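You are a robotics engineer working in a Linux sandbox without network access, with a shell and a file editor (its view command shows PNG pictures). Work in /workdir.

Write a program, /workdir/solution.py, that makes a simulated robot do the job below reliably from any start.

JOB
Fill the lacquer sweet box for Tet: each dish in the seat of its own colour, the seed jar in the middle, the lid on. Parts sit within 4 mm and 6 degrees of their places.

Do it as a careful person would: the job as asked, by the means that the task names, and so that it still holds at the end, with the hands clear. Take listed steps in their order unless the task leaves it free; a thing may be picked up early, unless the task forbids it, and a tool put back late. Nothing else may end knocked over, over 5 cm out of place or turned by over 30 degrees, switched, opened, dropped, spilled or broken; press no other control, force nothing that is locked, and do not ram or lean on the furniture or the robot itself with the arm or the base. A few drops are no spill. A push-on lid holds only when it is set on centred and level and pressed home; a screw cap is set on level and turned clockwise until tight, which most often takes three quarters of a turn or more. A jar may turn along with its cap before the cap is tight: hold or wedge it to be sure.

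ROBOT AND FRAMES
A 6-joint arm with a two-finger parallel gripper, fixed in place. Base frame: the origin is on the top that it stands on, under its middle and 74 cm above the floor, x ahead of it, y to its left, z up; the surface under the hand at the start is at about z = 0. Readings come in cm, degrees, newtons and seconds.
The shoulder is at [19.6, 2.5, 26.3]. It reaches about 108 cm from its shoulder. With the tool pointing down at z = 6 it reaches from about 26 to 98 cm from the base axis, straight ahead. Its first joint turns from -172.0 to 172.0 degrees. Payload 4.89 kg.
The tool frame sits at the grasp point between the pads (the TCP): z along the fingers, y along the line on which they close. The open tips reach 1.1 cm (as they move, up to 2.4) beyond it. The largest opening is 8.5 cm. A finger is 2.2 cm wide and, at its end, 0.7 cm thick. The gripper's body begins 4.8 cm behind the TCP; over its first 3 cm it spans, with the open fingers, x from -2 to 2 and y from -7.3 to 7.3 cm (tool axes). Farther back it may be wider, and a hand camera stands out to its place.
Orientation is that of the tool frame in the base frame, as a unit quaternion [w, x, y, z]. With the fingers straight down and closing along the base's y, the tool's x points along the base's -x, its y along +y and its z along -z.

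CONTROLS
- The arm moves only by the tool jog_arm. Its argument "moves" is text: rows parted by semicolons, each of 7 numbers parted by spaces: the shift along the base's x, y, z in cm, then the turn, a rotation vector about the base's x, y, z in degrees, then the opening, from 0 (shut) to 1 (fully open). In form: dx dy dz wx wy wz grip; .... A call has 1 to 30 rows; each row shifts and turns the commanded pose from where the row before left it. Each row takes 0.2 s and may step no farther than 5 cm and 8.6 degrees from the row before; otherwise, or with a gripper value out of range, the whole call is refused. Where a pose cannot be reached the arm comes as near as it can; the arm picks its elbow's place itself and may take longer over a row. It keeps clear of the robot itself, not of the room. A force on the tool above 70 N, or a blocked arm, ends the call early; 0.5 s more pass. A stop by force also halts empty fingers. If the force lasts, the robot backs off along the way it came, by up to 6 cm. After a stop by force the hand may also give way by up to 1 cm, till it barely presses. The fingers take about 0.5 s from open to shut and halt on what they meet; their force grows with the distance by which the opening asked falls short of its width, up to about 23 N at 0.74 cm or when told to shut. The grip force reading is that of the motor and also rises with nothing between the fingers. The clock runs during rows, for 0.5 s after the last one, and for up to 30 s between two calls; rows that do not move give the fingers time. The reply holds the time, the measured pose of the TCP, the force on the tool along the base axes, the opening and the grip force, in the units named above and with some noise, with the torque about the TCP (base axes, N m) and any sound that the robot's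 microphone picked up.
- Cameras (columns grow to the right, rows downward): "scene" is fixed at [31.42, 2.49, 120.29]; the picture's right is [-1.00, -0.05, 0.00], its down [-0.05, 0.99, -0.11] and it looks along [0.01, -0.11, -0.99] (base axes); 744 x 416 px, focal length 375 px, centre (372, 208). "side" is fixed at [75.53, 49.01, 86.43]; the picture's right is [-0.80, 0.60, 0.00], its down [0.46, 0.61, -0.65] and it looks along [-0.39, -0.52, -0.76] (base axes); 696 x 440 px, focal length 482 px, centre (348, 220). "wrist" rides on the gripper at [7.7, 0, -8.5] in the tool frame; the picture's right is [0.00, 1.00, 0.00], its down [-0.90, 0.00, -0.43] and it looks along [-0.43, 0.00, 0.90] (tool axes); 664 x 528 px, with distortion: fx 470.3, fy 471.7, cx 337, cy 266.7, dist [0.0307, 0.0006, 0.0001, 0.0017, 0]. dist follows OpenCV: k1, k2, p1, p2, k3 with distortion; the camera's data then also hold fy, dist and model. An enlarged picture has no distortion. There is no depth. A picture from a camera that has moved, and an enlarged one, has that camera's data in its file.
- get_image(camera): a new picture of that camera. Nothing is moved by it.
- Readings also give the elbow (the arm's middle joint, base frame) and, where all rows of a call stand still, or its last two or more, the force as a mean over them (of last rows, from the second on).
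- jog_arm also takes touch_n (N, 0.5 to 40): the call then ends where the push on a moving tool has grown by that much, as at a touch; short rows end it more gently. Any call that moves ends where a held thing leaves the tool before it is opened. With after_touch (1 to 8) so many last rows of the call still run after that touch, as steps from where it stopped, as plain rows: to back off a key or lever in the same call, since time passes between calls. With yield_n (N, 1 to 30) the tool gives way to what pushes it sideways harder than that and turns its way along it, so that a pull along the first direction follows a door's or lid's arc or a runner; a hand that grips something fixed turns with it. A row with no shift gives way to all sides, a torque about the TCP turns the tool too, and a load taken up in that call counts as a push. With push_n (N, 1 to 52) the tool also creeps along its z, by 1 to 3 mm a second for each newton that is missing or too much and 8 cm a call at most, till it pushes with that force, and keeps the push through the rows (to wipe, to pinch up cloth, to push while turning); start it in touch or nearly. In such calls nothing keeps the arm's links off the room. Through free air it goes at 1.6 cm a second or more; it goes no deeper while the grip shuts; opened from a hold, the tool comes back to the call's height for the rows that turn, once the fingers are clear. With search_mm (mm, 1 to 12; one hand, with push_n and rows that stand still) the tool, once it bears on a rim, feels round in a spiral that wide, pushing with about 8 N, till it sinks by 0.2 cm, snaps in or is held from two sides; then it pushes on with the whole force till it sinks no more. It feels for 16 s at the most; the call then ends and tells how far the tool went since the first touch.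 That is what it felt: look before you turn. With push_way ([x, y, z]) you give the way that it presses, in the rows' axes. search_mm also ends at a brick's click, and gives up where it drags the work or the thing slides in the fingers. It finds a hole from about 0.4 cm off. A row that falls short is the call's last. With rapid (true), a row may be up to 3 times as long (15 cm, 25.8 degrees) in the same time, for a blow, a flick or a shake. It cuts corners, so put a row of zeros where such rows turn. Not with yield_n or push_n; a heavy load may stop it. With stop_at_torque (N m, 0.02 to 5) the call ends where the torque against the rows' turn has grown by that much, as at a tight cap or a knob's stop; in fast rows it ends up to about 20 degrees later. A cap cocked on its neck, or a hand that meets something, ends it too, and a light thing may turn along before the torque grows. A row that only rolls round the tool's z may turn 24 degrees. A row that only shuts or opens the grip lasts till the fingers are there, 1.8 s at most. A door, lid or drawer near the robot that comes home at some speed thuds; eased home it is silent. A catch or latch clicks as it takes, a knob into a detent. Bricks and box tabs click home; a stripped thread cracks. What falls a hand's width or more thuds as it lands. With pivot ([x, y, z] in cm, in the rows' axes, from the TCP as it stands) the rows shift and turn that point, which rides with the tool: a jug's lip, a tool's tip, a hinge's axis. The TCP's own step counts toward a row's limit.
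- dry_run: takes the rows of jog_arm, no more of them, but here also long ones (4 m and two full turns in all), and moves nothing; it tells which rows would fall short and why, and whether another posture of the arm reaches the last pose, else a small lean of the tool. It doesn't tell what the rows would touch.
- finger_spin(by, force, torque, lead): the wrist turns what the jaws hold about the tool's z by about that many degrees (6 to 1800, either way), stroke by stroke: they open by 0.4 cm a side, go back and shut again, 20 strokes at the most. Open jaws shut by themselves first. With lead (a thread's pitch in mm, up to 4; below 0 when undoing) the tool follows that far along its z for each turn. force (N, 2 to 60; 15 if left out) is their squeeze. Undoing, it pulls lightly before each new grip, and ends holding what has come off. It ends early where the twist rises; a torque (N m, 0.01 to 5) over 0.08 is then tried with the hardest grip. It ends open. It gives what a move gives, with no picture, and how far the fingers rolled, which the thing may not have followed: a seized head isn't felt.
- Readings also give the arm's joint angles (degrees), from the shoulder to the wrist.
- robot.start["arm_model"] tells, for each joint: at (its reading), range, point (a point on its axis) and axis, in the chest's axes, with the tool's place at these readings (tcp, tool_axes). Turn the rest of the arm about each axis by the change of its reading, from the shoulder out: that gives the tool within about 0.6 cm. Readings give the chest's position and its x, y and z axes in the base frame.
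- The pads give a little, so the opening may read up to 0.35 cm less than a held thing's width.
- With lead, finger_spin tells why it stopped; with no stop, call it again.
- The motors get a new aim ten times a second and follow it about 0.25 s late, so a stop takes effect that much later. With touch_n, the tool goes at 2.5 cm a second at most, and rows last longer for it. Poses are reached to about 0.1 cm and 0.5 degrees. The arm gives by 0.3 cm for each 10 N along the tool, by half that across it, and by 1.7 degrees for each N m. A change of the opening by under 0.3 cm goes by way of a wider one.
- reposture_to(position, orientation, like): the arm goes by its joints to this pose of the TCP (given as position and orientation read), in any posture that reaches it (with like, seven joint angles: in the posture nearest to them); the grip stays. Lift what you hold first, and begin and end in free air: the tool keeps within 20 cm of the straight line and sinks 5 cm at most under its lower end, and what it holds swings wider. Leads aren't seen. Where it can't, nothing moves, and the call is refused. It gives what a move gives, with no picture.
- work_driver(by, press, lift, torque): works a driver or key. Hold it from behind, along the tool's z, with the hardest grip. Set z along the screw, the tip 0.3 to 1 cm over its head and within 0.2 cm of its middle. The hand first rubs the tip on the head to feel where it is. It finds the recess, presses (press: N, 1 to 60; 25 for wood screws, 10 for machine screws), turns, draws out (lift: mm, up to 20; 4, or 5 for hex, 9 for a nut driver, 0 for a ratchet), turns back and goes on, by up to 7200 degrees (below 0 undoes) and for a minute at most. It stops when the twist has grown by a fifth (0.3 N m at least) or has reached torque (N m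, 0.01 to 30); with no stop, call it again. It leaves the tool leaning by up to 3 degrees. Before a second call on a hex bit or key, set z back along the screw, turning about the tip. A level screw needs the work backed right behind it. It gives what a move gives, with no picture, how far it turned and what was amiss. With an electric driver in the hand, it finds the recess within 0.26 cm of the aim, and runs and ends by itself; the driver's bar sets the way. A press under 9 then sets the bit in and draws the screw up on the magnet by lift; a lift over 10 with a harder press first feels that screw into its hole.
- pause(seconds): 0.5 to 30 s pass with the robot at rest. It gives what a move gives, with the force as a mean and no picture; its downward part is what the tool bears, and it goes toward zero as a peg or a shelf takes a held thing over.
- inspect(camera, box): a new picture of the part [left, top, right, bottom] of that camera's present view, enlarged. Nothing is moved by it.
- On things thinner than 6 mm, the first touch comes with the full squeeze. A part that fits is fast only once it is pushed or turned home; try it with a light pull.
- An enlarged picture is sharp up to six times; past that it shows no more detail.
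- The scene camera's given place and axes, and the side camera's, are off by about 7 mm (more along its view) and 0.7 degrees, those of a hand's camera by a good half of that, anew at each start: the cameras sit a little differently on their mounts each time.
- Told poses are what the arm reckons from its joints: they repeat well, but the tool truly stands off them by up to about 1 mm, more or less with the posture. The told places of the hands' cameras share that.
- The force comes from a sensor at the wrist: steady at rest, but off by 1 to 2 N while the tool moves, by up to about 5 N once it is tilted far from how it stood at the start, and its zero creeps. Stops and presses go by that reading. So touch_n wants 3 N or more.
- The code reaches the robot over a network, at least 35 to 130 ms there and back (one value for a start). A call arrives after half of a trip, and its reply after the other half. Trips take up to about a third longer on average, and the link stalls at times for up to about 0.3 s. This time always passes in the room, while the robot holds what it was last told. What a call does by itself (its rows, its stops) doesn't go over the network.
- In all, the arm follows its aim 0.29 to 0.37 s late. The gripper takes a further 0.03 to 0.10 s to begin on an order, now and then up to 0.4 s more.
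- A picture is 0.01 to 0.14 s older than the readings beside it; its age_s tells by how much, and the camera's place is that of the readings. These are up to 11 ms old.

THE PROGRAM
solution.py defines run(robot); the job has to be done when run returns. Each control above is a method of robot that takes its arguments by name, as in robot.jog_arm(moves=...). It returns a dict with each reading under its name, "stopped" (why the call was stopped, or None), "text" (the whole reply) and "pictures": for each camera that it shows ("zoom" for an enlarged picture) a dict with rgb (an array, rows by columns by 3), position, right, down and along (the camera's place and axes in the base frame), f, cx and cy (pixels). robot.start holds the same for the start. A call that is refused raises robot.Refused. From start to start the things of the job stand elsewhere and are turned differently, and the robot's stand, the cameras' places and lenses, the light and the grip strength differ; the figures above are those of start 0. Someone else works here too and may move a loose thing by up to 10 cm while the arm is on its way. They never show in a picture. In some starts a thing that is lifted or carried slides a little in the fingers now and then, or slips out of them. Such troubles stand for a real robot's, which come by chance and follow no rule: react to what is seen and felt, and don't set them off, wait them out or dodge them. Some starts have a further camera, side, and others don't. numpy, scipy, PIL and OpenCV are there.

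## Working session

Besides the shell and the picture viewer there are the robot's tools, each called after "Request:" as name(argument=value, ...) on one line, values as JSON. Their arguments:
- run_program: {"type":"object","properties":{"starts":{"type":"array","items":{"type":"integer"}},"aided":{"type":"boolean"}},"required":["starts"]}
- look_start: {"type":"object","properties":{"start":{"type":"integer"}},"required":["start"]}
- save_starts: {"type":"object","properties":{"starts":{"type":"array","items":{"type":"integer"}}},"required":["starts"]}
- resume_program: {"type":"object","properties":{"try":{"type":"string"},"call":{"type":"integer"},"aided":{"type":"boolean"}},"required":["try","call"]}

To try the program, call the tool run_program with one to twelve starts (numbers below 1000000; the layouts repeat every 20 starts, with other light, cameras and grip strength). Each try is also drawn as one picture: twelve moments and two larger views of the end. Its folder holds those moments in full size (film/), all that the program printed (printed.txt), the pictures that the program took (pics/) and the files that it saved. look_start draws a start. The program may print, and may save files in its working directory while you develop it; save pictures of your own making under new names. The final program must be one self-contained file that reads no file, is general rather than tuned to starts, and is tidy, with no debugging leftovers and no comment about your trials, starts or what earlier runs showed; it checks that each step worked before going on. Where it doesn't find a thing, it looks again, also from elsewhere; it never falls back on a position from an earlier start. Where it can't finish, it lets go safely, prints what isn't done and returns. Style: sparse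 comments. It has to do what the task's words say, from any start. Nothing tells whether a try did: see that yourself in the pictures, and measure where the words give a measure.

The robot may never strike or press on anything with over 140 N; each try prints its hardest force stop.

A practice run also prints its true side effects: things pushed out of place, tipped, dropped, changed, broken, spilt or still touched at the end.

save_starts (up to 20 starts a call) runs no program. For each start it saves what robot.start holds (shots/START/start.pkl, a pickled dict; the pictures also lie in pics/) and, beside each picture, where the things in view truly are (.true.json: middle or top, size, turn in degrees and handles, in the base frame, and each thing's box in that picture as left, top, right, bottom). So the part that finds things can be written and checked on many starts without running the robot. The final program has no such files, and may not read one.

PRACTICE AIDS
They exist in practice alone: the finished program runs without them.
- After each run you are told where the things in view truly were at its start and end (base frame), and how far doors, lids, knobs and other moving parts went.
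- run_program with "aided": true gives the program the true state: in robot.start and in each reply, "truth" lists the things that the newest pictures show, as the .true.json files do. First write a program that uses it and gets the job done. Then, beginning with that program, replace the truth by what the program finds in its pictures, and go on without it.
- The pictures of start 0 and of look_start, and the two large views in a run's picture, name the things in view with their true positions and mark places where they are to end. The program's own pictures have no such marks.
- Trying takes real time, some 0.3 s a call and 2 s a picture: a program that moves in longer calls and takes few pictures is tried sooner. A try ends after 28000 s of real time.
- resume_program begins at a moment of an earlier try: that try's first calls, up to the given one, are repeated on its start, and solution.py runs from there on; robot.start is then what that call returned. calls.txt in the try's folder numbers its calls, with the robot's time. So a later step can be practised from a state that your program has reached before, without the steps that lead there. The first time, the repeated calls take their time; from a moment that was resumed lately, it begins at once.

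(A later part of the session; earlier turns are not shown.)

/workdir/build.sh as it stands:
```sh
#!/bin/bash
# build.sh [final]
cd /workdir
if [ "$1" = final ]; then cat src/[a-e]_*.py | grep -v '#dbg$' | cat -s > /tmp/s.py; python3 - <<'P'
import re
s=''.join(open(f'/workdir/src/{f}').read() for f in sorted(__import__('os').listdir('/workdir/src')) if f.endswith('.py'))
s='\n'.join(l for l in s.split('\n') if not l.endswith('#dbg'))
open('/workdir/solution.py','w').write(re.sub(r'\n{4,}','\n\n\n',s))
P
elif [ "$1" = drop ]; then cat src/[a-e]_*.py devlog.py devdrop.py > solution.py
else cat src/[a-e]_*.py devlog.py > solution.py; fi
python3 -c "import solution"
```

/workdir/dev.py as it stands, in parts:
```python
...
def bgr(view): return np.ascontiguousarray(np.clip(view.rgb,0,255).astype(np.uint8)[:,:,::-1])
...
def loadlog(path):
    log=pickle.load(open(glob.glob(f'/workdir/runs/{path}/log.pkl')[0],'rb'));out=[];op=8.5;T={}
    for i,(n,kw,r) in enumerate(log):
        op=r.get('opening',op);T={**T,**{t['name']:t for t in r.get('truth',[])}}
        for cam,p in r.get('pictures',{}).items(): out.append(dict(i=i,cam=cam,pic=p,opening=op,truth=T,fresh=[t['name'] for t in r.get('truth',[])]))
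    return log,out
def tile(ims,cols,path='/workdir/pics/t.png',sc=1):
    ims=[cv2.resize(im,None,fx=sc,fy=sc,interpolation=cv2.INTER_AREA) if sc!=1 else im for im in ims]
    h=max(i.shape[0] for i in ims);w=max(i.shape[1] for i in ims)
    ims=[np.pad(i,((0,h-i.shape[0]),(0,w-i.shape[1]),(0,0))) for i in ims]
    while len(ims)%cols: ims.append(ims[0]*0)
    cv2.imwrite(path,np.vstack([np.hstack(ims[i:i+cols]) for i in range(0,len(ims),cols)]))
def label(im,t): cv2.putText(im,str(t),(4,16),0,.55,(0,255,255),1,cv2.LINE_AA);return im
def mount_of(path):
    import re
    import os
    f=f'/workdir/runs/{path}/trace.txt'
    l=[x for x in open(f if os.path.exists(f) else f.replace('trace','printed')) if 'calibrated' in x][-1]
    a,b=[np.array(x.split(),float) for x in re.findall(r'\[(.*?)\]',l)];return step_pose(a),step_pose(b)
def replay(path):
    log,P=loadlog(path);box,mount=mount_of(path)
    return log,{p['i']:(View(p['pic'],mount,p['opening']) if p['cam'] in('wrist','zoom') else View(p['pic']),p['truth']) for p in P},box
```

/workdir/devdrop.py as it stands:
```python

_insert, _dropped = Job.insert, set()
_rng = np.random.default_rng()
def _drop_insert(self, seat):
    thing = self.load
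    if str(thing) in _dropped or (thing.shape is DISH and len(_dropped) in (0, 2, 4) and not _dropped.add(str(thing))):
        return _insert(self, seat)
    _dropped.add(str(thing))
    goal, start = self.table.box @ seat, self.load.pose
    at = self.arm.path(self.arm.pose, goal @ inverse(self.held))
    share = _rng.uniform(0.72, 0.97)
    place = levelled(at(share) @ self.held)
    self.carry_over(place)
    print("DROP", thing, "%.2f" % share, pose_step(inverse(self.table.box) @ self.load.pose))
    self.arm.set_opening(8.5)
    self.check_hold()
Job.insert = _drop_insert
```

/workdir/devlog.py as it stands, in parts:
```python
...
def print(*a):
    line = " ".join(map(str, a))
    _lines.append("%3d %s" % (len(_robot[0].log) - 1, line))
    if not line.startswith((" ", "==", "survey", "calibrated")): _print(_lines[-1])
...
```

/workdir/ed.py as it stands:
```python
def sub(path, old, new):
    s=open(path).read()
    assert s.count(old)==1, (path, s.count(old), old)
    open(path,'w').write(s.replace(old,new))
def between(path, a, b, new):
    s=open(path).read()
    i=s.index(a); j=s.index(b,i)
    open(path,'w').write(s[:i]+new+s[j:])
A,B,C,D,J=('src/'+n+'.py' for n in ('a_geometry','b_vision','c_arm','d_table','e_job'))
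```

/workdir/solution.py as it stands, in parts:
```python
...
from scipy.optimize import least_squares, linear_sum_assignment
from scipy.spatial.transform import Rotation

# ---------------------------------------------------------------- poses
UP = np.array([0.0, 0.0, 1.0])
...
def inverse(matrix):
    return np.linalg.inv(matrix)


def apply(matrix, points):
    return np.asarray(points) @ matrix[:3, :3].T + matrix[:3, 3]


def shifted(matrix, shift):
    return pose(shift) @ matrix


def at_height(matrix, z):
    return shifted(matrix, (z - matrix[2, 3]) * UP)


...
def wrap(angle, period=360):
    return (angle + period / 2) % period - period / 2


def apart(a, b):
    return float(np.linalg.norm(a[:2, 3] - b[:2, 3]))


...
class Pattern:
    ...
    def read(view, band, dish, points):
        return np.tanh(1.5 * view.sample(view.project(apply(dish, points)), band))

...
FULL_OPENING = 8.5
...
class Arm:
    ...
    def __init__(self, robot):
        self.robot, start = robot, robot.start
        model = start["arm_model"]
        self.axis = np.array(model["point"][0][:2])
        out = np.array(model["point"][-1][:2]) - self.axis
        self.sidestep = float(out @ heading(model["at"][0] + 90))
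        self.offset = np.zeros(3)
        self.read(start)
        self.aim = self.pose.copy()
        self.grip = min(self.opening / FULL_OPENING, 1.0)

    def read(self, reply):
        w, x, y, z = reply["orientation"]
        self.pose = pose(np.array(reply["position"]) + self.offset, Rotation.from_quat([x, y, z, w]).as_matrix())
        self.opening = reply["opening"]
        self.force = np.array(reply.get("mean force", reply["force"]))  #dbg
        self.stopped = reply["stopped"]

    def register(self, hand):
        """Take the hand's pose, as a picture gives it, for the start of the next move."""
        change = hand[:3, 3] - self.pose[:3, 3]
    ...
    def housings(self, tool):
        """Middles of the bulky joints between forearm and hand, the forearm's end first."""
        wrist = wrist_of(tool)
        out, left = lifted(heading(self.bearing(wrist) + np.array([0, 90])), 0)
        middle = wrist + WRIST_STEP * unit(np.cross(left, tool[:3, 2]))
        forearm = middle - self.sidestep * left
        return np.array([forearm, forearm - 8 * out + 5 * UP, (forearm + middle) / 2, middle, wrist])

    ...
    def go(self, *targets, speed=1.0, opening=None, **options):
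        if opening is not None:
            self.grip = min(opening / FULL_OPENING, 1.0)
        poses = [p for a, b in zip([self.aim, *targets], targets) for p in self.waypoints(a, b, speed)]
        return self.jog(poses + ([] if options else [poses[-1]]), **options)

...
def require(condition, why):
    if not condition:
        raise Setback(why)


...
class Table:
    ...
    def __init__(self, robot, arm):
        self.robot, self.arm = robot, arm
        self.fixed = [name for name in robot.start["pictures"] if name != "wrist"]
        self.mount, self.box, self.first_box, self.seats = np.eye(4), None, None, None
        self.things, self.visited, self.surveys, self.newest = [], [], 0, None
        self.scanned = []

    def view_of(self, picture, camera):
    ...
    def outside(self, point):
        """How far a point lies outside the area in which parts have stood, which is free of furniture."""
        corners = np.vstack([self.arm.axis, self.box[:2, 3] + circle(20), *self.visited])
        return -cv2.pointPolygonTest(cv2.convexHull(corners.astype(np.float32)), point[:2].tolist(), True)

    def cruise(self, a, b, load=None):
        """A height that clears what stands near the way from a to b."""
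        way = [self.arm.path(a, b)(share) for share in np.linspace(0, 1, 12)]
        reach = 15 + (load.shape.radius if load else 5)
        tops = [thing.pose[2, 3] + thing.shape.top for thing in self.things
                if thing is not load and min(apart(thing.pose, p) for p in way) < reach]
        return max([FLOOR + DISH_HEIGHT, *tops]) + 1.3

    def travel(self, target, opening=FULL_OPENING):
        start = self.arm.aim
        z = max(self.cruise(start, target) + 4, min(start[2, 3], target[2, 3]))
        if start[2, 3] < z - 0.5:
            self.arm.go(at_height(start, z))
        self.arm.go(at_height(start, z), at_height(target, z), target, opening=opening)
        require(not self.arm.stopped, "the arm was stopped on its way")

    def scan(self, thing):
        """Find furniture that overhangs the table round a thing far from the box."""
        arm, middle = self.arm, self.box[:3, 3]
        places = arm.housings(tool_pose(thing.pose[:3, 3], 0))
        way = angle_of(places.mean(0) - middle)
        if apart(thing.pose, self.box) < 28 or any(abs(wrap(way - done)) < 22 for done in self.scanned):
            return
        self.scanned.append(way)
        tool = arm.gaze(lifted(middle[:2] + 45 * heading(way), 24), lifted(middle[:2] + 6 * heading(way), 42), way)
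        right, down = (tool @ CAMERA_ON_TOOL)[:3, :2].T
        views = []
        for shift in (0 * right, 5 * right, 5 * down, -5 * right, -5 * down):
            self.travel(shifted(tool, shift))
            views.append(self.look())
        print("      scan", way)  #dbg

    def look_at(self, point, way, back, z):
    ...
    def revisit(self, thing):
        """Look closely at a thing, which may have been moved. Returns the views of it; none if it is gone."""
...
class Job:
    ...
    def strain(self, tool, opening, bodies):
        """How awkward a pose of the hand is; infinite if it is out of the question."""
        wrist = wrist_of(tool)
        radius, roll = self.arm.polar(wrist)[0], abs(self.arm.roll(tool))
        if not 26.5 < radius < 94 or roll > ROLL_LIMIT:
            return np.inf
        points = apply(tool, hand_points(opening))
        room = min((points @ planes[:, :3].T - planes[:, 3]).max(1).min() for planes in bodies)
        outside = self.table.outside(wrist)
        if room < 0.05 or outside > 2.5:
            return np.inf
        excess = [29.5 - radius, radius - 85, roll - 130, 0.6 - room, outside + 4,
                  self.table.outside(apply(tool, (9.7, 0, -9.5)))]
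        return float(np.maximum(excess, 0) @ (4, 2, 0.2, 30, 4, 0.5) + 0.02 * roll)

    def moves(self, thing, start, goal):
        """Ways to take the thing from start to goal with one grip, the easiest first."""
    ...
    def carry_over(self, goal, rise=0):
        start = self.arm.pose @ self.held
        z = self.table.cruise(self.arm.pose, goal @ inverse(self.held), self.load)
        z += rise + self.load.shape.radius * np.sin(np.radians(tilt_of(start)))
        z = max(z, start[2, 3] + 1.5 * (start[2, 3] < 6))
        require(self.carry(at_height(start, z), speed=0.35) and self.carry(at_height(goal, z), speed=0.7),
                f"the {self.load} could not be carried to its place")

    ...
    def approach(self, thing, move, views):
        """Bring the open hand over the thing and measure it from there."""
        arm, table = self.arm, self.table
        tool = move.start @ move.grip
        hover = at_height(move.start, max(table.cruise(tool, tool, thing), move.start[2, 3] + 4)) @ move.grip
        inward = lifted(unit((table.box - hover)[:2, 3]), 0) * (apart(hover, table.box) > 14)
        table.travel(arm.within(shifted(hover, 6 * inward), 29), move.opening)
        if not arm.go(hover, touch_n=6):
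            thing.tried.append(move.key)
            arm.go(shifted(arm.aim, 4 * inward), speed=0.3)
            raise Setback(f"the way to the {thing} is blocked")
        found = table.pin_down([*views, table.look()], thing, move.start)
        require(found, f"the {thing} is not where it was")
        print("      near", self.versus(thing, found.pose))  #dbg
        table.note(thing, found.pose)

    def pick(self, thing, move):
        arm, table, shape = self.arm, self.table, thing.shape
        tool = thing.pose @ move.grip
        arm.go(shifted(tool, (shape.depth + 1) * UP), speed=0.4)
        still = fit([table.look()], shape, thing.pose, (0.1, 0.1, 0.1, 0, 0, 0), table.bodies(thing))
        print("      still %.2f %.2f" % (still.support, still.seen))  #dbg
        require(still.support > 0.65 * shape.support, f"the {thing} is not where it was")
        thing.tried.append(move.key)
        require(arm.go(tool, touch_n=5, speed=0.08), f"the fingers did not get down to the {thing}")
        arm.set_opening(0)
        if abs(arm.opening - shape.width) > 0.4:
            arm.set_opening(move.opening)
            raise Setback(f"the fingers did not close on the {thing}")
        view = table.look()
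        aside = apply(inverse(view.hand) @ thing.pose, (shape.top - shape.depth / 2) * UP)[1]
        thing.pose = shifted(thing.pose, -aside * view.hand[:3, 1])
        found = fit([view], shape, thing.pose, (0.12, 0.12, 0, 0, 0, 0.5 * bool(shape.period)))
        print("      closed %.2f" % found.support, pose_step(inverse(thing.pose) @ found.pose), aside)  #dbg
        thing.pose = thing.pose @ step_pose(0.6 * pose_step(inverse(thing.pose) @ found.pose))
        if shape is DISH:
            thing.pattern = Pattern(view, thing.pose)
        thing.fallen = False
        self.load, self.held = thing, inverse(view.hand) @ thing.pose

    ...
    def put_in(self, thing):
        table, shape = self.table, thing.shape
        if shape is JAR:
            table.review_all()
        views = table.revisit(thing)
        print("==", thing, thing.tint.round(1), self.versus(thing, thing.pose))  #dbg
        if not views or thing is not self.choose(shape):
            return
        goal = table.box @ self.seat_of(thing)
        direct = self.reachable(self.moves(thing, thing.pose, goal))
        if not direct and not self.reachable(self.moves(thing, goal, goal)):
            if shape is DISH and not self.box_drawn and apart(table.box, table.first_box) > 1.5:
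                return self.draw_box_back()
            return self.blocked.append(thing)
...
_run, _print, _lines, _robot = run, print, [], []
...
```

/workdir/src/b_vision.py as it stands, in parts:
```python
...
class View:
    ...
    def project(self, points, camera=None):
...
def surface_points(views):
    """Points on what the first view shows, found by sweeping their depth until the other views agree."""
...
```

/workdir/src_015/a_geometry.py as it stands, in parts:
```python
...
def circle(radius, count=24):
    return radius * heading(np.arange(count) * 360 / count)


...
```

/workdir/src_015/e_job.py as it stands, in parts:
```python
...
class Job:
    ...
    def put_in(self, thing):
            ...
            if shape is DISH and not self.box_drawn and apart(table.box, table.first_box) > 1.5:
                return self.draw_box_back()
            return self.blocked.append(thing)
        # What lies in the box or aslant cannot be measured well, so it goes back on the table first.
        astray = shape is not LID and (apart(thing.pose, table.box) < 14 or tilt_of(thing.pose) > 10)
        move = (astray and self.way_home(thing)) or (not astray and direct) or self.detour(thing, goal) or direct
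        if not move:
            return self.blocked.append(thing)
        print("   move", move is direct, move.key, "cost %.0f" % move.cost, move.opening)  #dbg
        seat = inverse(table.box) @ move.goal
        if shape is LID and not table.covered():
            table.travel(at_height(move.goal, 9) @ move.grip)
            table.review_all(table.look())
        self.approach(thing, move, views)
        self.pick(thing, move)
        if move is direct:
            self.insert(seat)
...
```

Request:
run_program(starts=[18,9,14,5], aided=true)

```text
start 18: the program ran to its end; ended at 128 s after 71 calls; force stops 0; side effects: none; picture: runs/016_start18/film.png
truly, at the start (base frame, cm): lacquer sweet box middle [38.7, -9.5, 1.6], turned -5.0 degrees; blue sweet dish middle [26.8, -27.9, 2.6], turned -177.0 degrees; red sweet dish middle [31.6, -38.2, 2.6], turned 102.0 degrees; white sweet dish middle [21.0, -43.3, 2.6], turned 58.0 degrees; green sweet dish middle [32.6, -61.1, 1.8], turned 4.0 degrees; pink sweet dish middle [50.3, -49.1, 1.8], turned -55.0 degrees; yellow sweet dish middle [51.3, -37.2, 1.8], turned -153.0 degrees; seed jar middle [57.7, 2.8, 2.8], turned 21.0 degrees; lacquer lid middle [29.9, 25.9, 5.4], turned 87.0 degrees; bamboo board middle [31.0, -39.5, 0.6], turned 90.0 degrees
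truly, at the end (base frame, cm): lacquer sweet box middle [38.7, -9.5, 1.6], turned -5.0 degrees; blue sweet dish middle [26.8, -27.9, 2.6], turned -177.0 degrees; red sweet dish middle [31.6, -38.2, 2.6], turned 102.0 degrees; white sweet dish middle [21.0, -43.3, 2.6], turned 58.0 degrees; green sweet dish middle [32.6, -61.1, 1.8], turned 4.0 degrees; pink sweet dish middle [50.3, -49.1, 1.8], turned -55.0 degrees; yellow sweet dish middle [51.3, -37.2, 1.8], turned -153.0 degrees; seed jar middle [57.7, 2.8, 2.8], turned 21.0 degrees; lacquer lid middle [29.9, 25.9, 5.4], turned 87.0 degrees; bamboo board middle [31.0, -39.5, 0.6], turned 90.0 degrees; bamboo board middle [28.5, 22.5, 0.6], turned 87.0 degrees
 71 Not in place: red dish, yellow dish, green dish, blue dish, pink dish, white dish, jar, lid
real 133 s cpu 14 s

start 9: the program ran to its end; ended at 132 s after 85 calls; force stops 0; side effects: none; picture: runs/016_start9/film.png
truly, at the start (base frame, cm): lacquer sweet box middle [28.3, 17.3, 1.6], turned 134.0 degrees; blue sweet dish middle [60.2, -4.9, 2.6], turned 152.0 degrees; red sweet dish middle [63.8, 5.6, 1.8], turned 129.0 degrees; white sweet dish middle [55.6, 19.3, 1.8], turned -104.0 degrees; green sweet dish middle [79.6, -2.6, 1.8], turned -17.0 degrees; pink sweet dish middle [52.5, -17.8, 2.6], turned 54.0 degrees; yellow sweet dish middle [39.4, -9.4, 2.6], turned -79.0 degrees; seed jar middle [38.9, 44.3, 2.8], turned 7.0 degrees; lacquer lid middle [3.7, 41.9, 5.4], turned 135.0 degrees; bamboo board middle [5.3, 38.5, 0.6], turned 135.0 degrees
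truly, at the end (base frame, cm): lacquer sweet box middle [28.3, 17.3, 1.6], turned 134.0 degrees; blue sweet dish middle [60.2, -4.9, 2.6], turned 152.0 degrees; red sweet dish middle [63.8, 5.6, 1.8], turned 129.0 degrees; white sweet dish middle [55.6, 19.3, 1.8], turned -104.0 degrees; green sweet dish middle [79.6, -2.6, 1.8], turned -17.0 degrees; pink sweet dish middle [52.5, -17.8, 2.6], turned 54.0 degrees; yellow sweet dish middle [39.4, -9.4, 2.6], turned -79.0 degrees; seed jar middle [38.9, 44.3, 2.8], turned 7.0 degrees; lacquer lid middle [3.7, 41.9, 5.4], turned 135.0 degrees; bamboo board middle [49.0, -6.1, 0.6], turned 138.0 degrees; bamboo board middle [5.3, 38.5, 0.6], turned 135.0 degrees
 85 Not in place: red dish, yellow dish, green dish, blue dish, pink dish, white dish, jar, lid
real 146 s cpu 15 s

start 14: the program ran to its end; ended at 120 s after 72 calls; force stops 0; side effects: none; picture: runs/016_start14/film.png
truly, at the start (base frame, cm): lacquer sweet box middle [32.6, -47.1, 1.6], turned 90.0 degrees; blue sweet dish middle [40.0, -94.3, 2.6], turned 106.0 degrees; red sweet dish middle [30.8, -82.6, 2.6], turned -180.0 degrees; white sweet dish middle [57.1, -57.7, 1.8], turned -159.0 degrees; green sweet dish middle [29.6, -91.8, 2.6], turned -92.0 degrees; pink sweet dish middle [19.8, -86.8, 2.6], turned 100.0 degrees; yellow sweet dish middle [22.5, -74.4, 2.6], turned 172.0 degrees; seed jar middle [49.0, -40.1, 2.8], turned 144.0 degrees; lacquer lid middle [35.1, -12.3, 5.4], turned -84.0 degrees
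truly, at the end (base frame, cm): lacquer sweet box middle [32.6, -47.1, 1.6], turned 90.0 degrees; blue sweet dish middle [40.0, -94.3, 2.6], turned 106.0 degrees; red sweet dish middle [30.8, -82.6, 2.6], turned -180.0 degrees; white sweet dish middle [57.1, -57.7, 1.8], turned -159.0 degrees; green sweet dish middle [29.6, -91.8, 2.6], turned -92.0 degrees; pink sweet dish middle [19.8, -86.8, 2.6], turned 100.0 degrees; yellow sweet dish middle [22.5, -74.4, 2.6], turned 172.0 degrees; seed jar middle [49.0, -40.1, 2.8], turned 144.0 degrees; lacquer lid middle [35.1, -12.3, 5.4], turned -84.0 degrees; bamboo board middle [28.6, -16.4, 0.6], turned 91.0 degrees; bamboo board middle [29.4, -81.3, 0.6], turned 88.0 degrees
 72 Not in place: red dish, yellow dish, green dish, blue dish, pink dish, white dish, jar, lid
real 134 s cpu 15 s

start 5: the program ran to its end; ended at 127 s after 70 calls; force stops 0; side effects: none; picture: runs/016_start5/film.png
truly, at the start (base frame, cm): lacquer sweet box middle [44.8, 1.9, 1.6], turned -165.0 degrees; blue sweet dish middle [44.0, -35.4, 2.3], turned -55.0 degrees; red sweet dish middle [55.9, -23.1, 1.8], turned 100.0 degrees; white sweet dish middle [17.9, -26.2, 2.6], turned 136.0 degrees; green sweet dish middle [29.0, -45.1, 2.6], turned -167.0 degrees; pink sweet dish middle [28.9, -32.4, 2.6], turned 105.0 degrees; yellow sweet dish middle [35.8, -21.5, 2.6], turned 132.0 degrees; seed jar middle [51.2, 23.3, 2.8], turned 117.0 degrees; lacquer lid middle [32.2, 37.0, 5.4], turned 90.0 degrees; bamboo board middle [28.4, -32.5, 0.6], turned 105.0 degrees
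truly, at the end (base frame, cm): lacquer sweet box middle [44.8, 1.9, 1.6], turned -165.0 degrees; blue sweet dish middle [44.0, -35.4, 2.3], turned -55.0 degrees; red sweet dish middle [55.9, -23.1, 1.8], turned 100.0 degrees; white sweet dish middle [17.9, -26.2, 2.6], turned 136.0 degrees; green sweet dish middle [29.0, -45.1, 2.6], turned -167.0 degrees; pink sweet dish middle [28.9, -32.4, 2.6], turned 105.0 degrees; yellow sweet dish middle [35.8, -21.5, 2.6], turned 132.0 degrees; seed jar middle [51.2, 23.3, 2.8], turned 117.0 degrees; lacquer lid middle [32.2, 37.0, 5.4], turned 90.0 degrees; bamboo board middle [31.0, 33.5, 0.6], turned 90.0 degrees; bamboo board middle [28.4, -32.5, 0.6], turned 105.0 degrees
 70 Not in place: red dish, yellow dish, green dish, blue dish, pink dish, white dish, jar, lid
real 130 s cpu 14 s
```

```bash
cd /workdir && grep -h "scan\|\] t=" runs/016*/trace.txt | cut -c1-150; cat > t34.py <<'P'
from dev import *
ims=[];maps=[]
for s in (18,9,14,5):
    path=f'016_start{s}';log,V,box=replay(path);m=np.full((400,400,3),255,np.uint8)
    to=lambda p:(np.c_[200-(p[:,1]-box[1,3])*2.5,200-(p[:,0]-box[0,3])*2.5]).astype(int)
    for l in open(f'runs/{path}/trace.txt'):
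        if ' scan ' not in l: continue
        c=int(l.split()[0]);vs=[V[k][0] for k in sorted(V) if k<=c][-5:]
        t=time.time();P=surface_points(vs);dt=time.time()-t
        hi=P[(P[:,2]>10)&(np.linalg.norm(P[:,:2]-box[:2,3],axis=1)<78)]
        print(s,c,len(P),len(hi),'%.1f'%dt)
        im=bgr(vs[0])
        for q,p in zip(vs[0].project(hi),hi): cv2.circle(im,tuple(q.astype(int).tolist()),1,(255,0,0) if p[2]<22 else (0,255,0) if p[2]<30 else (0,0,255),-1)
        ims.append(label(im,f'{s} {c}'))
        for q,p in zip(to(hi),hi): cv2.circle(m,tuple(q.tolist()),1,(255,0,0) if p[2]<22 else (0,160,0) if p[2]<30 else (0,0,255),-1)
    for k,t in V[max(V)][1].items(): cv2.circle(m,tuple(to(np.array([t['centre']]))[0].tolist()),6,(0,0,0),1)
    cv2.circle(m,tuple(to(np.array([[6.,0]]))[0].tolist()),20,(0,0,0),1)
    maps.append(m)
tile(ims,4,sc=.5);tile(maps,4,'/workdir/pics/u.png')
P
python3 t34.py
```

```text
 51       scan 103.01766143277715
 61       scan -92.09651905123991
 71       scan -133.72165998538028
 49       scan 120.32745760221107
 60       scan -86.10316239928018
 70       scan -126.86977992162693
 48       scan 123.75353202115782
 59       scan -109.33757550125603
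 69       scan -151.51282793049492
 53       scan 147.01810509534707
 63       scan 65.02879271044745
 74       scan -91.01718875815266
 75    [75] t=119.7 [37.28, 17.52, 40.61] [-2.5, -1.2, -1.9] 8.53 out of reach, approached as far as the arm can: row 15 (row 15: the arm would meet t
 79    [79] t=124.0 [38.33, 17.04, 43.76] [-2.9, -1.0, -1.4] 8.53 out of reach, approached as far as the arm can: row 7 (row 7: the arm would meet the
 81    [81] t=125.2 [38.15, 16.87, 42.33] [-3.1, -0.9, -1.4] 8.53 out of reach, approached as far as the arm can: row 2 (row 2: the arm would meet the
 84       scan -33.88838508750501
18 49 12365 2111 0.8
18 60 12939 3700 0.8
18 70 10877 4240 0.7
9 53 13344 696 0.8
9 63 14261 0 0.8
9 74 8875 3731 0.8
9 84 10618 2946 0.8
14 51 14992 2807 0.8
14 61 11558 4424 0.8
14 71 12325 3822 0.8
5 48 13960 1148 0.8
5 59 12071 4334 0.8
5 69 11393 5306 0.8
```

View /workdir/pics/t.png

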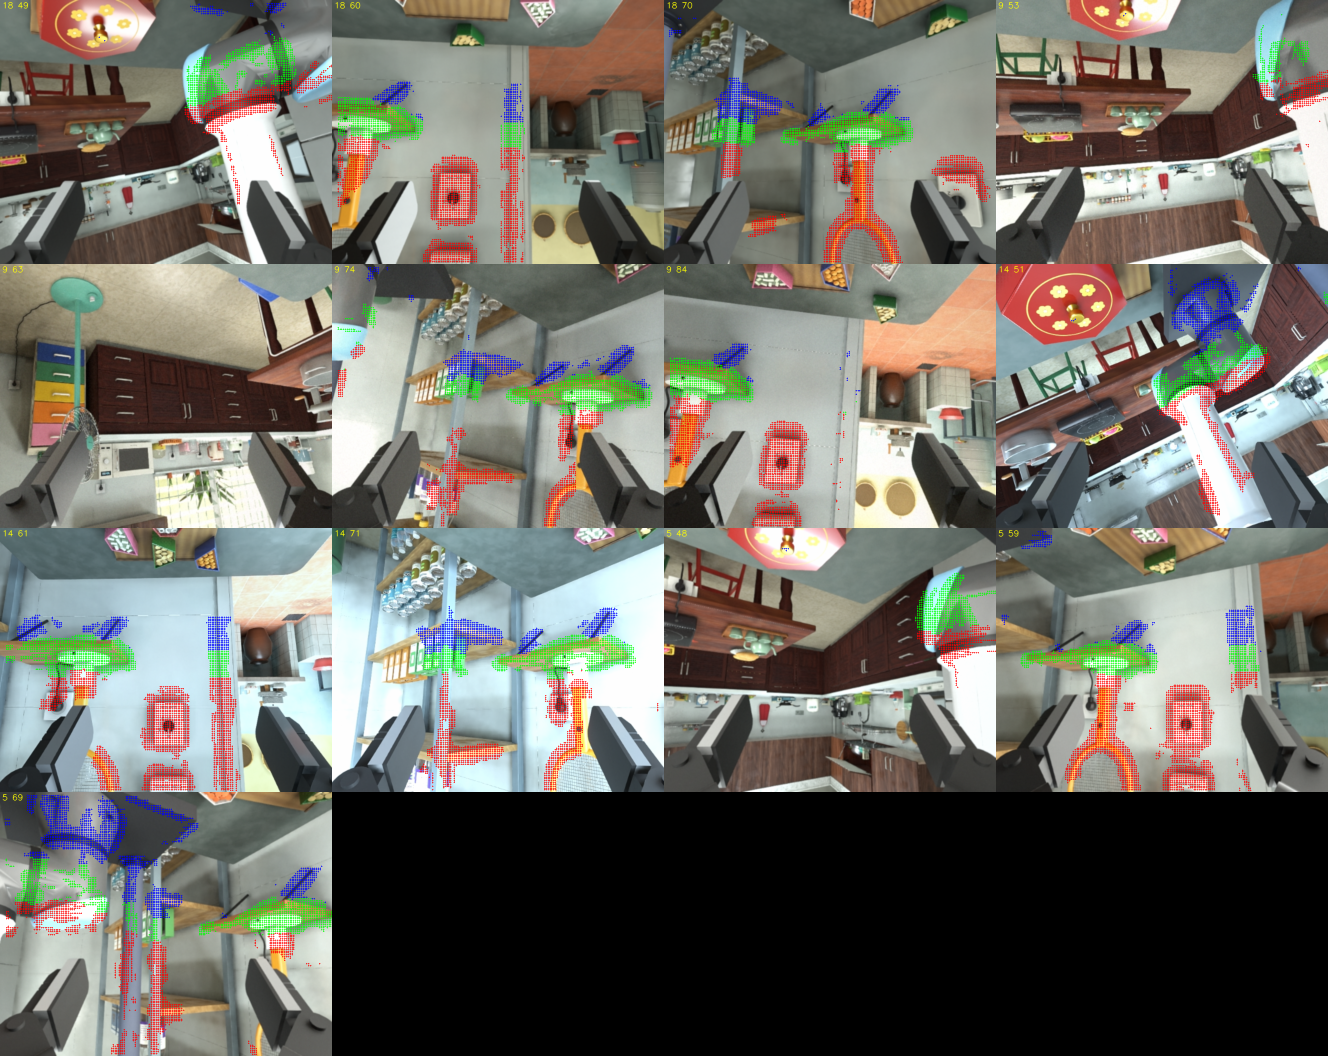

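View /workdir/pics/u.png

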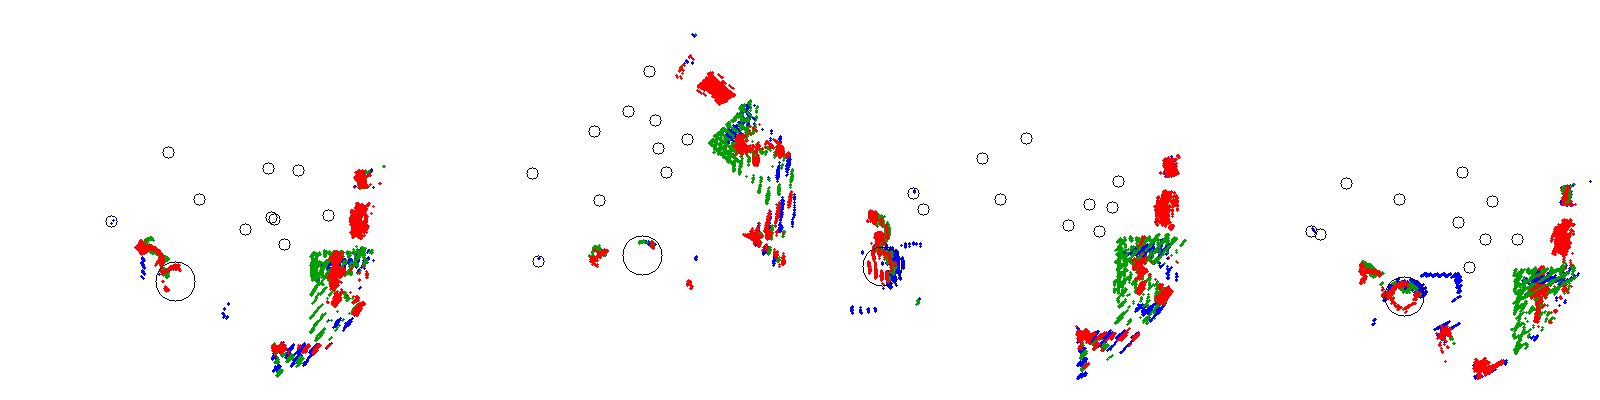

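```bash
cd /workdir && python3 - <<'P'
from ed import *
sub(A,"from scipy.spatial.transform import Rotation\n","from scipy.spatial import cKDTree\nfrom scipy.spatial.transform import Rotation\n")
sub(C,"        self.offset = np.zeros(3)\n","        self.offset, self.bumps = np.zeros(3), []\n")
sub(C,'''        self.stopped = reply["stopped"]
''','''        self.stopped = reply["stopped"]
        if "leant on something" in reply["text"] or "on something outside" in reply["text"]:
            self.bumps.append(self.housings(self.pose)[0])
''')
sub(D,"        self.scanned = []\n","        self.scanned, self.furniture = [], cKDTree(np.zeros((0, 3)))\n")
sub(D,'''        print("      scan", way)  #dbg
''','''        cells, counts = np.unique(surface_points(views).round(), axis=0, return_counts=True)
        beyond_arm = np.linalg.norm(cells[:, :2] - arm.axis, axis=1) > np.maximum(27, 6 + 0.8 * cells[:, 2])
        beyond_box = np.linalg.norm(cells[:, :2] - middle[:2], axis=1) > 25
        cells = cells[(counts > 1) & (cells[:, 2] > 14) & beyond_arm & beyond_box]
        self.furniture = cKDTree(np.vstack([self.furniture.data, cells]))
        print("      scan", way, len(cells))  #dbg
''')
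sub(D,"apart(thing.pose, self.box) < 28 or any(abs(wrap(way - done)) < 22","apart(thing.pose, self.box) < 30 or any(abs(wrap(way - done)) < 20")
sub(D,'''    def travel(self, target, opening=FULL_OPENING):
        start = self.arm.aim
        z = max(self.cruise(start, target) + 4, min(start[2, 3], target[2, 3]))
''','''    def clearance(self, tool):
        """Distance of the arm's bulky joints from the furniture that was seen or felt."""
        points = self.arm.housings(tool)
        felt = [np.linalg.norm(points - bump, axis=1).min() for bump in self.arm.bumps]
        return min([self.furniture.query(points)[0].min(), *felt])

    def headroom(self, a, b):
        """How much higher the way from a to b has to run to keep the arm off the furniture."""
        way = [self.arm.path(a, b)(share) for share in np.linspace(0, 1, 16)]
        return max((0, 3, 6, 9), key=lambda rise: min(7.5, *(self.clearance(shifted(p, rise * UP)) for p in way)))

    def travel(self, target, opening=FULL_OPENING):
        start = self.arm.aim
        z = max(self.cruise(start, target) + 4, min(start[2, 3], target[2, 3]))
        z += self.headroom(at_height(start, z), at_height(target, z))
''')
sub(J,'''        outside = self.table.outside(wrist)
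        if room < 0.05 or outside > 2.5:
            return np.inf
        excess = [29.5 - radius, radius - 85, roll - 130, 0.6 - room, outside + 4,
                  self.table.outside(apply(tool, (9.7, 0, -9.5)))]
        return float(np.maximum(excess, 0) @ (4, 2, 0.2, 30, 4, 0.5) + 0.02 * roll)
''','''        outside = self.table.outside(wrist)
        clearance = min(self.table.clearance(shifted(tool, z * UP)) for z in (0, 6))
        if room < 0.05 or outside > 2.5 or clearance < 6:
            return np.inf
        excess = [29.5 - radius, radius - 85, roll - 130, 0.6 - room, 9 - clearance, outside + 4,
                  self.table.outside(apply(tool, (9.7, 0, -9.5)))]
        return float(np.maximum(excess, 0) @ (4, 2, 0.2, 30, 5, 4, 0.5) + 0.02 * roll)
''')
sub(J,'''        z = max(z, start[2, 3] + 1.5 * (start[2, 3] < 6))
''','''        z = max(z, start[2, 3] + 1.5 * (start[2, 3] < 6))
        z += self.table.headroom(*(at_height(end, z) @ inverse(self.held) for end in (start, goal)))
''')
sub(J,'''        arm.go(shifted(tool, (shape.depth + 1) * UP), speed=0.4)
        still''','''        thing.tried.append(move.key)
        require(arm.go(shifted(tool, (shape.depth + 1) * UP), speed=0.3), f"the way to the {thing} is blocked")
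        still''')
sub(J,'''f"the {thing} is not where it was")
        thing.tried.append(move.key)
''','''f"the {thing} is not where it was")
''')
sub(J,'''        views = table.revisit(thing)
''','''        table.scan(thing)
        views = table.revisit(thing)
''')
P
./build.sh; cat > t35.py <<'P'
import sys,pickle,glob,types
from solution import *
from dev import replay,truth_pose,shape_of
import solution
for s in (18,9,14,5):
    path=f'016_start{s}';log,V,box=replay(path)
    job=Job(types.SimpleNamespace(start=log[0][2]));T=job.table;T.box=box;pts=[]
    for l in open(f'runs/{path}/trace.txt'):
        if ' scan ' not in l: continue
        c=int(l.split()[0]);vs=[V[k][0] for k in sorted(V) if k<=c][-5:]
        cells,counts=np.unique(surface_points(vs).round(),axis=0,return_counts=True)
        ba=np.linalg.norm(cells[:,:2]-job.arm.axis,axis=1)>np.maximum(27,6+.8*cells[:,2]);bb=np.linalg.norm(cells[:,:2]-box[:2,3],axis=1)>25
        pts.append(cells[(counts>1)&(cells[:,2]>14)&ba&bb])
    pts=np.vstack(pts);T.furniture=cKDTree(pts);pickle.dump(pts,open(f'/tmp/furn{s}.pkl','wb'))
    d=np.linalg.norm(pts[:,:2]-box[:2,3],axis=1);_print=solution._print
    _print(s,len(pts),'nearest to box',pts[np.argsort(d)[:6]].tolist())
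    if s==18:
        L=pickle.load(open('runs/015_start18/log.pkl','rb'))
        for i in (136,138,150,174,176,199,201):
            job.arm.read(L[i][2]);job.arm.bumps.clear();_print(i,round(T.clearance(job.arm.pose),1))
pts=pickle.load(open('/tmp/furn18.pkl','rb'))
for p in sorted(glob.glob('runs/01[2-5]*')):
    s=int(p.split('start')[1]);off={3:-39.5,14:-39.5,5:10,6:-10,10:5,15:-5,9:None}.get(s,0)
    if off is None: continue
    L=pickle.load(open(p+'/log.pkl','rb'));job=Job(types.SimpleNamespace(start=L[0][2]));job.table.furniture=cKDTree(pts+(0,off,0));c=[]
    for i,(n,kw,r) in enumerate(L):
        if n=='jog_arm': job.arm.read(r);job.arm.bumps.clear();c.append((round(float(job.table.clearance(job.arm.pose)),1),i))
    _print(p[5:],min(c),end='; ')
P
python3 t35.py
```

```text
18 2762 nearest to box [[16.0, -54.0, 26.0], [18.0, -55.0, 26.0], [17.0, -55.0, 26.0], [17.0, -55.0, 26.0], [16.0, -55.0, 26.0], [14.0, -54.0, 24.0]]
136 8.0
138 5.8
150 5.7
174 5.8
176 4.6
199 5.9
201 4.6
9 2133 nearest to box [[51.0, -27.0, 26.0], [51.0, -27.0, 25.0], [51.0, -27.0, 25.0], [51.0, -27.0, 26.0], [50.0, -28.0, 26.0], [50.0, -28.0, 25.0]]
14 3038 nearest to box [[16.0, -94.0, 26.0], [17.0, -95.0, 26.0], [17.0, -95.0, 26.0], [17.0, -95.0, 25.0], [14.0, -94.0, 26.0], [14.0, -94.0, 25.0]]
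5 2508 nearest to box [[16.0, -44.0, 26.0], [17.0, -45.0, 26.0], [15.0, -44.0, 25.0], [15.0, -45.0, 25.0], [15.0, -45.0, 26.0], [13.0, -44.0, 24.0]]
012_start0 (11.3, 210); 012_start10 (11.9, 282); 012_start2 (7.2, 206); 012_start3 (9.6, 243); 012_start4 (7.1, 68); 013_start0 (6.8, 118); 013_start10 (12.0, 115); 013_start14 (8.2, 131); 013_start4 (7.1, 99); 013_start5 (6.7, 78); 014_start1 (12.0, 128); 014_start11 (8.3, 94); 014_start14 (8.4, 143); 014_start6 (6.8, 53); 014_start7 (12.0, 96); 014_start8 (10.1, 69); 015_start12 (19.4, 206); 015_start13 (10.5, 96); 015_start15 (13.4, 140); 015_start16 (17.0, 96); 015_start17 (7.7, 54); 015_start18 (4.6, 176); 015_start19 (12.5, 102); 
```

```bash
cd /workdir && python3 - <<'P'
from ed import *
sub(J,"clearance < 6:","clearance < 6.8:")
sub(J,"9 - clearance","9.5 - clearance")
sub(D,"min(7.5, *","min(8, *")
sub(J,'''"cost %.0f" % move.cost, move.opening)  #dbg''','''"cost %.0f" % move.cost, move.opening, "clear %.1f" % table.clearance(move.start @ move.grip))  #dbg''')
P
./build.sh && echo ok
```

```text
ok
```

Request:
run_program(starts=[18,17,6,2,3], aided=true)

```text
start 18: the program ran to its end; ended at 485 s after 242 calls; force stops 0; side effects: none; picture: runs/017_start18/film.png
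truly, at the start (base frame, cm): lacquer sweet box middle [38.7, -9.5, 1.6], turned -5.0 degrees; blue sweet dish middle [26.8, -27.9, 2.6], turned -177.0 degrees; red sweet dish middle [31.6, -38.2, 2.6], turned 102.0 degrees; white sweet dish middle [21.0, -43.3, 2.6], turned 58.0 degrees; green sweet dish middle [32.6, -61.1, 1.8], turned 4.0 degrees; pink sweet dish middle [50.3, -49.1, 1.8], turned -55.0 degrees; yellow sweet dish middle [51.3, -37.2, 1.8], turned -153.0 degrees; seed jar middle [57.7, 2.8, 2.8], turned 21.0 degrees; lacquer lid middle [29.9, 25.9, 5.4], turned 87.0 degrees; bamboo board middle [31.0, -39.5, 0.6], turned 90.0 degrees
truly, at the end (base frame, cm): lacquer sweet box middle [38.7, -9.5, 1.6], turned -5.0 degrees; blue sweet dish middle [39.2, -3.4, 3.4], turned 175.0 degrees; red sweet dish middle [38.0, -15.8, 3.4], turned -5.0 degrees; white sweet dish middle [33.0, -12.1, 3.4], turned -65.0 degrees; green sweet dish middle [32.6, -61.1, 1.8], turned 4.0 degrees; pink sweet dish middle [33.6, -5.9, 3.4], turned -125.0 degrees; yellow sweet dish middle [43.8, -13.1, 3.4], turned 55.0 degrees; seed jar middle [57.7, 2.8, 2.8], turned 21.0 degrees; lacquer lid middle [29.9, 25.9, 5.4], turned 87.0 degrees; bamboo board middle [31.0, -39.5, 0.6], turned 90.0 degrees; bamboo board middle [28.5, 22.5, 0.6], turned 87.0 degrees
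truly, parts that move: racket key slides from 0 (shut) to 2 (open) mm: -0 at the start, -0 to -0 on the way, -0 at the end
140 the red dish slipped from the fingers
155 the red dish slipped from the fingers
170 the red dish slipped from the fingers
242 Not in place: green dish, jar, lid
real 611 s cpu 52 s

start 17: the program ran to its end; ended at 523 s after 292 calls; force stops 0; side effects: none; picture: runs/017_start17/film.png
truly, at the start (base frame, cm): lacquer sweet box middle [33.1, -7.3, 1.6], turned 87.0 degrees; blue sweet dish middle [22.0, -53.2, 2.6], turned -1.0 degrees; red sweet dish middle [25.4, -44.8, 2.6], turned 163.0 degrees; white sweet dish middle [38.3, -30.1, 2.6], turned 88.0 degrees; green sweet dish middle [19.8, -33.4, 2.6], turned 155.0 degrees; pink sweet dish middle [51.1, -34.0, 1.8], turned -124.0 degrees; yellow sweet dish middle [40.1, -52.4, 2.6], turned 80.0 degrees; seed jar middle [53.8, -2.5, 2.8], turned -109.0 degrees; lacquer lid middle [32.2, 27.0, 5.4], turned 90.0 degrees
truly, at the end (base frame, cm): lacquer sweet box middle [33.1, -7.3, 1.6], turned 87.0 degrees; blue sweet dish middle [26.8, -7.0, 3.4], turned -92.0 degrees; red sweet dish middle [39.3, -7.6, 3.4], turned 89.0 degrees; white sweet dish middle [36.0, -12.9, 3.4], turned 28.0 degrees; green sweet dish middle [30.2, -1.8, 3.4], turned -153.0 degrees; pink sweet dish middle [29.6, -12.5, 3.4], turned -32.0 degrees; yellow sweet dish middle [36.4, -2.1, 3.4], turned 147.0 degrees; seed jar middle [33.1, -7.3, 4.4], turned 128.0 degrees; lacquer lid middle [33.0, -7.3, 6.2], turned 147.0 degrees; bamboo board middle [31.0, 23.5, 0.6], turned 90.0 degrees; bamboo board middle [28.9, -40.3, 0.6], turned 88.0 degrees
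truly, parts that move: racket key slides from 0 (shut) to 2 (open) mm: -0 at the start, -0 to -0 on the way, -0 at the end
263 the lid slipped from the fingers
292 The box is filled and closed.
real 672 s cpu 32 s

start 6: the program ran to its end; ended at 518 s after 274 calls; force stops 0; side effects: none; picture: runs/017_start6/film.png
truly, at the start (base frame, cm): lacquer sweet box middle [32.2, -19.8, 1.6], turned 95.0 degrees; blue sweet dish middle [34.0, -63.8, 2.6], turned 4.0 degrees; red sweet dish middle [37.1, -51.7, 2.6], turned -82.0 degrees; white sweet dish middle [17.9, -47.5, 2.6], turned 95.0 degrees; green sweet dish middle [19.2, -61.1, 2.6], turned 166.0 degrees; pink sweet dish middle [28.7, -53.0, 2.6], turned 98.0 degrees; yellow sweet dish middle [51.1, -48.4, 1.8], turned -36.0 degrees; seed jar middle [52.9, -4.0, 2.8], turned 128.0 degrees; lacquer lid middle [34.1, 19.7, 5.4], turned 104.0 degrees
truly, at the end (base frame, cm): lacquer sweet box middle [32.2, -19.8, 1.6], turned 95.0 degrees; blue sweet dish middle [26.0, -20.4, 3.4], turned -85.0 degrees; red sweet dish middle [38.4, -19.3, 3.4], turned 95.0 degrees; white sweet dish middle [35.8, -24.9, 3.4], turned 35.0 degrees; green sweet dish middle [28.6, -14.7, 3.4], turned -145.0 degrees; pink sweet dish middle [29.5, -25.5, 3.4], turned -25.0 degrees; yellow sweet dish middle [34.9, -14.1, 3.4], turned 155.0 degrees; seed jar middle [32.2, -19.8, 4.4], turned 13.0 degrees; lacquer lid middle [32.1, -19.8, 6.2], turned -145.0 degrees; bamboo board middle [28.2, -53.0, 0.6], turned 98.0 degrees; bamboo board middle [28.1, 16.4, 0.6], turned 88.0 degrees
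truly, parts that move: racket key slides from 0 (shut) to 2 (open) mm: -0 at the start, -0 to -0 on the way, -0 at the end
274 The box is filled and closed.
real 655 s cpu 30 s

start 2: the program ran to its end; ended at 523 s after 283 calls; force stops 0; side effects: none; picture: runs/017_start2/film.png
truly, at the start (base frame, cm): lacquer sweet box middle [35.4, -7.9, 1.6], turned 11.0 degrees; blue sweet dish middle [34.0, -50.9, 2.6], turned 94.0 degrees; red sweet dish middle [46.4, -35.9, 1.8], turned 82.0 degrees; white sweet dish middle [32.4, -29.9, 2.6], turned 94.0 degrees; green sweet dish middle [24.1, -53.0, 2.6], turned 152.0 degrees; pink sweet dish middle [24.7, -41.0, 2.6], turned 94.0 degrees; yellow sweet dish middle [18.5, -31.1, 2.6], turned 169.0 degrees; seed jar middle [47.7, 12.3, 2.8], turned -162.0 degrees; lacquer lid middle [27.2, 27.0, 5.4], turned 90.0 degrees; bamboo board middle [24.2, -41.0, 0.6], turned 94.0 degrees
truly, at the end (base frame, cm): lacquer sweet box middle [35.4, -7.9, 1.6], turned 11.0 degrees; blue sweet dish middle [34.1, -1.8, 3.4], turned -169.0 degrees; red sweet dish middle [36.7, -14.0, 3.4], turned 11.0 degrees; white sweet dish middle [30.7, -11.9, 3.4], turned -49.0 degrees; green sweet dish middle [40.1, -3.8, 3.4], turned 131.0 degrees; pink sweet dish middle [29.5, -5.9, 3.4], turned -109.0 degrees; yellow sweet dish middle [41.4, -10.0, 3.4], turned 71.0 degrees; seed jar middle [35.3, -7.9, 4.4], turned 59.0 degrees; lacquer lid middle [35.3, -7.9, 6.2], turned -109.0 degrees; bamboo board middle [26.0, 23.5, 0.6], turned 90.0 degrees; bamboo board middle [24.2, -41.0, 0.6], turned 94.0 degrees
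 63 the pink dish slipped from the fingers
283 The box is filled and closed.
real 674 s cpu 32 s

start 3: the program ran to its end; ended at 445 s after 252 calls; force stops 0; side effects: none; picture: runs/017_start3/film.png
truly, at the start (base frame, cm): lacquer sweet box middle [32.4, -47.2, 1.6], turned 89.0 degrees; blue sweet dish middle [50.5, -86.8, 1.8], turned -56.0 degrees; red sweet dish middle [37.0, -83.1, 2.6], turned -91.0 degrees; white sweet dish middle [37.2, -72.6, 2.6], turned 89.0 degrees; green sweet dish middle [25.9, -71.2, 2.6], turned -157.0 degrees; pink sweet dish middle [24.2, -91.0, 2.6], turned -74.0 degrees; yellow sweet dish middle [51.5, -60.3, 1.8], turned 39.0 degrees; seed jar middle [50.1, -48.1, 2.8], turned 11.0 degrees; lacquer lid middle [33.1, -17.8, 5.4], turned -1.0 degrees; bamboo board middle [28.0, -82.9, 0.6], turned 89.0 degrees
truly, at the end (base frame, cm): lacquer sweet box middle [32.4, -47.2, 1.6], turned 89.0 degrees; blue sweet dish middle [26.2, -47.2, 3.4], turned -91.0 degrees; red sweet dish middle [38.7, -47.4, 3.4], turned 89.0 degrees; white sweet dish middle [35.6, -52.7, 3.4], turned 29.0 degrees; green sweet dish middle [29.5, -41.7, 3.4], turned -151.0 degrees; pink sweet dish middle [29.1, -52.5, 3.4], turned -31.0 degrees; yellow sweet dish middle [35.7, -41.9, 3.4], turned 148.0 degrees; seed jar middle [32.4, -47.2, 4.4], turned 10.0 degrees; lacquer lid middle [32.4, -47.2, 6.2], turned -151.0 degrees; bamboo board middle [29.2, -15.0, 0.6], turned 93.0 degrees; bamboo board middle [28.0, -82.9, 0.6], turned 89.0 degrees
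truly, parts that move: racket key slides from 0 (shut) to 2 (open) mm: -0 at the start, -0 to -0 on the way, -0 at the end
252 The box is filled and closed.
real 591 s cpu 27 s
```

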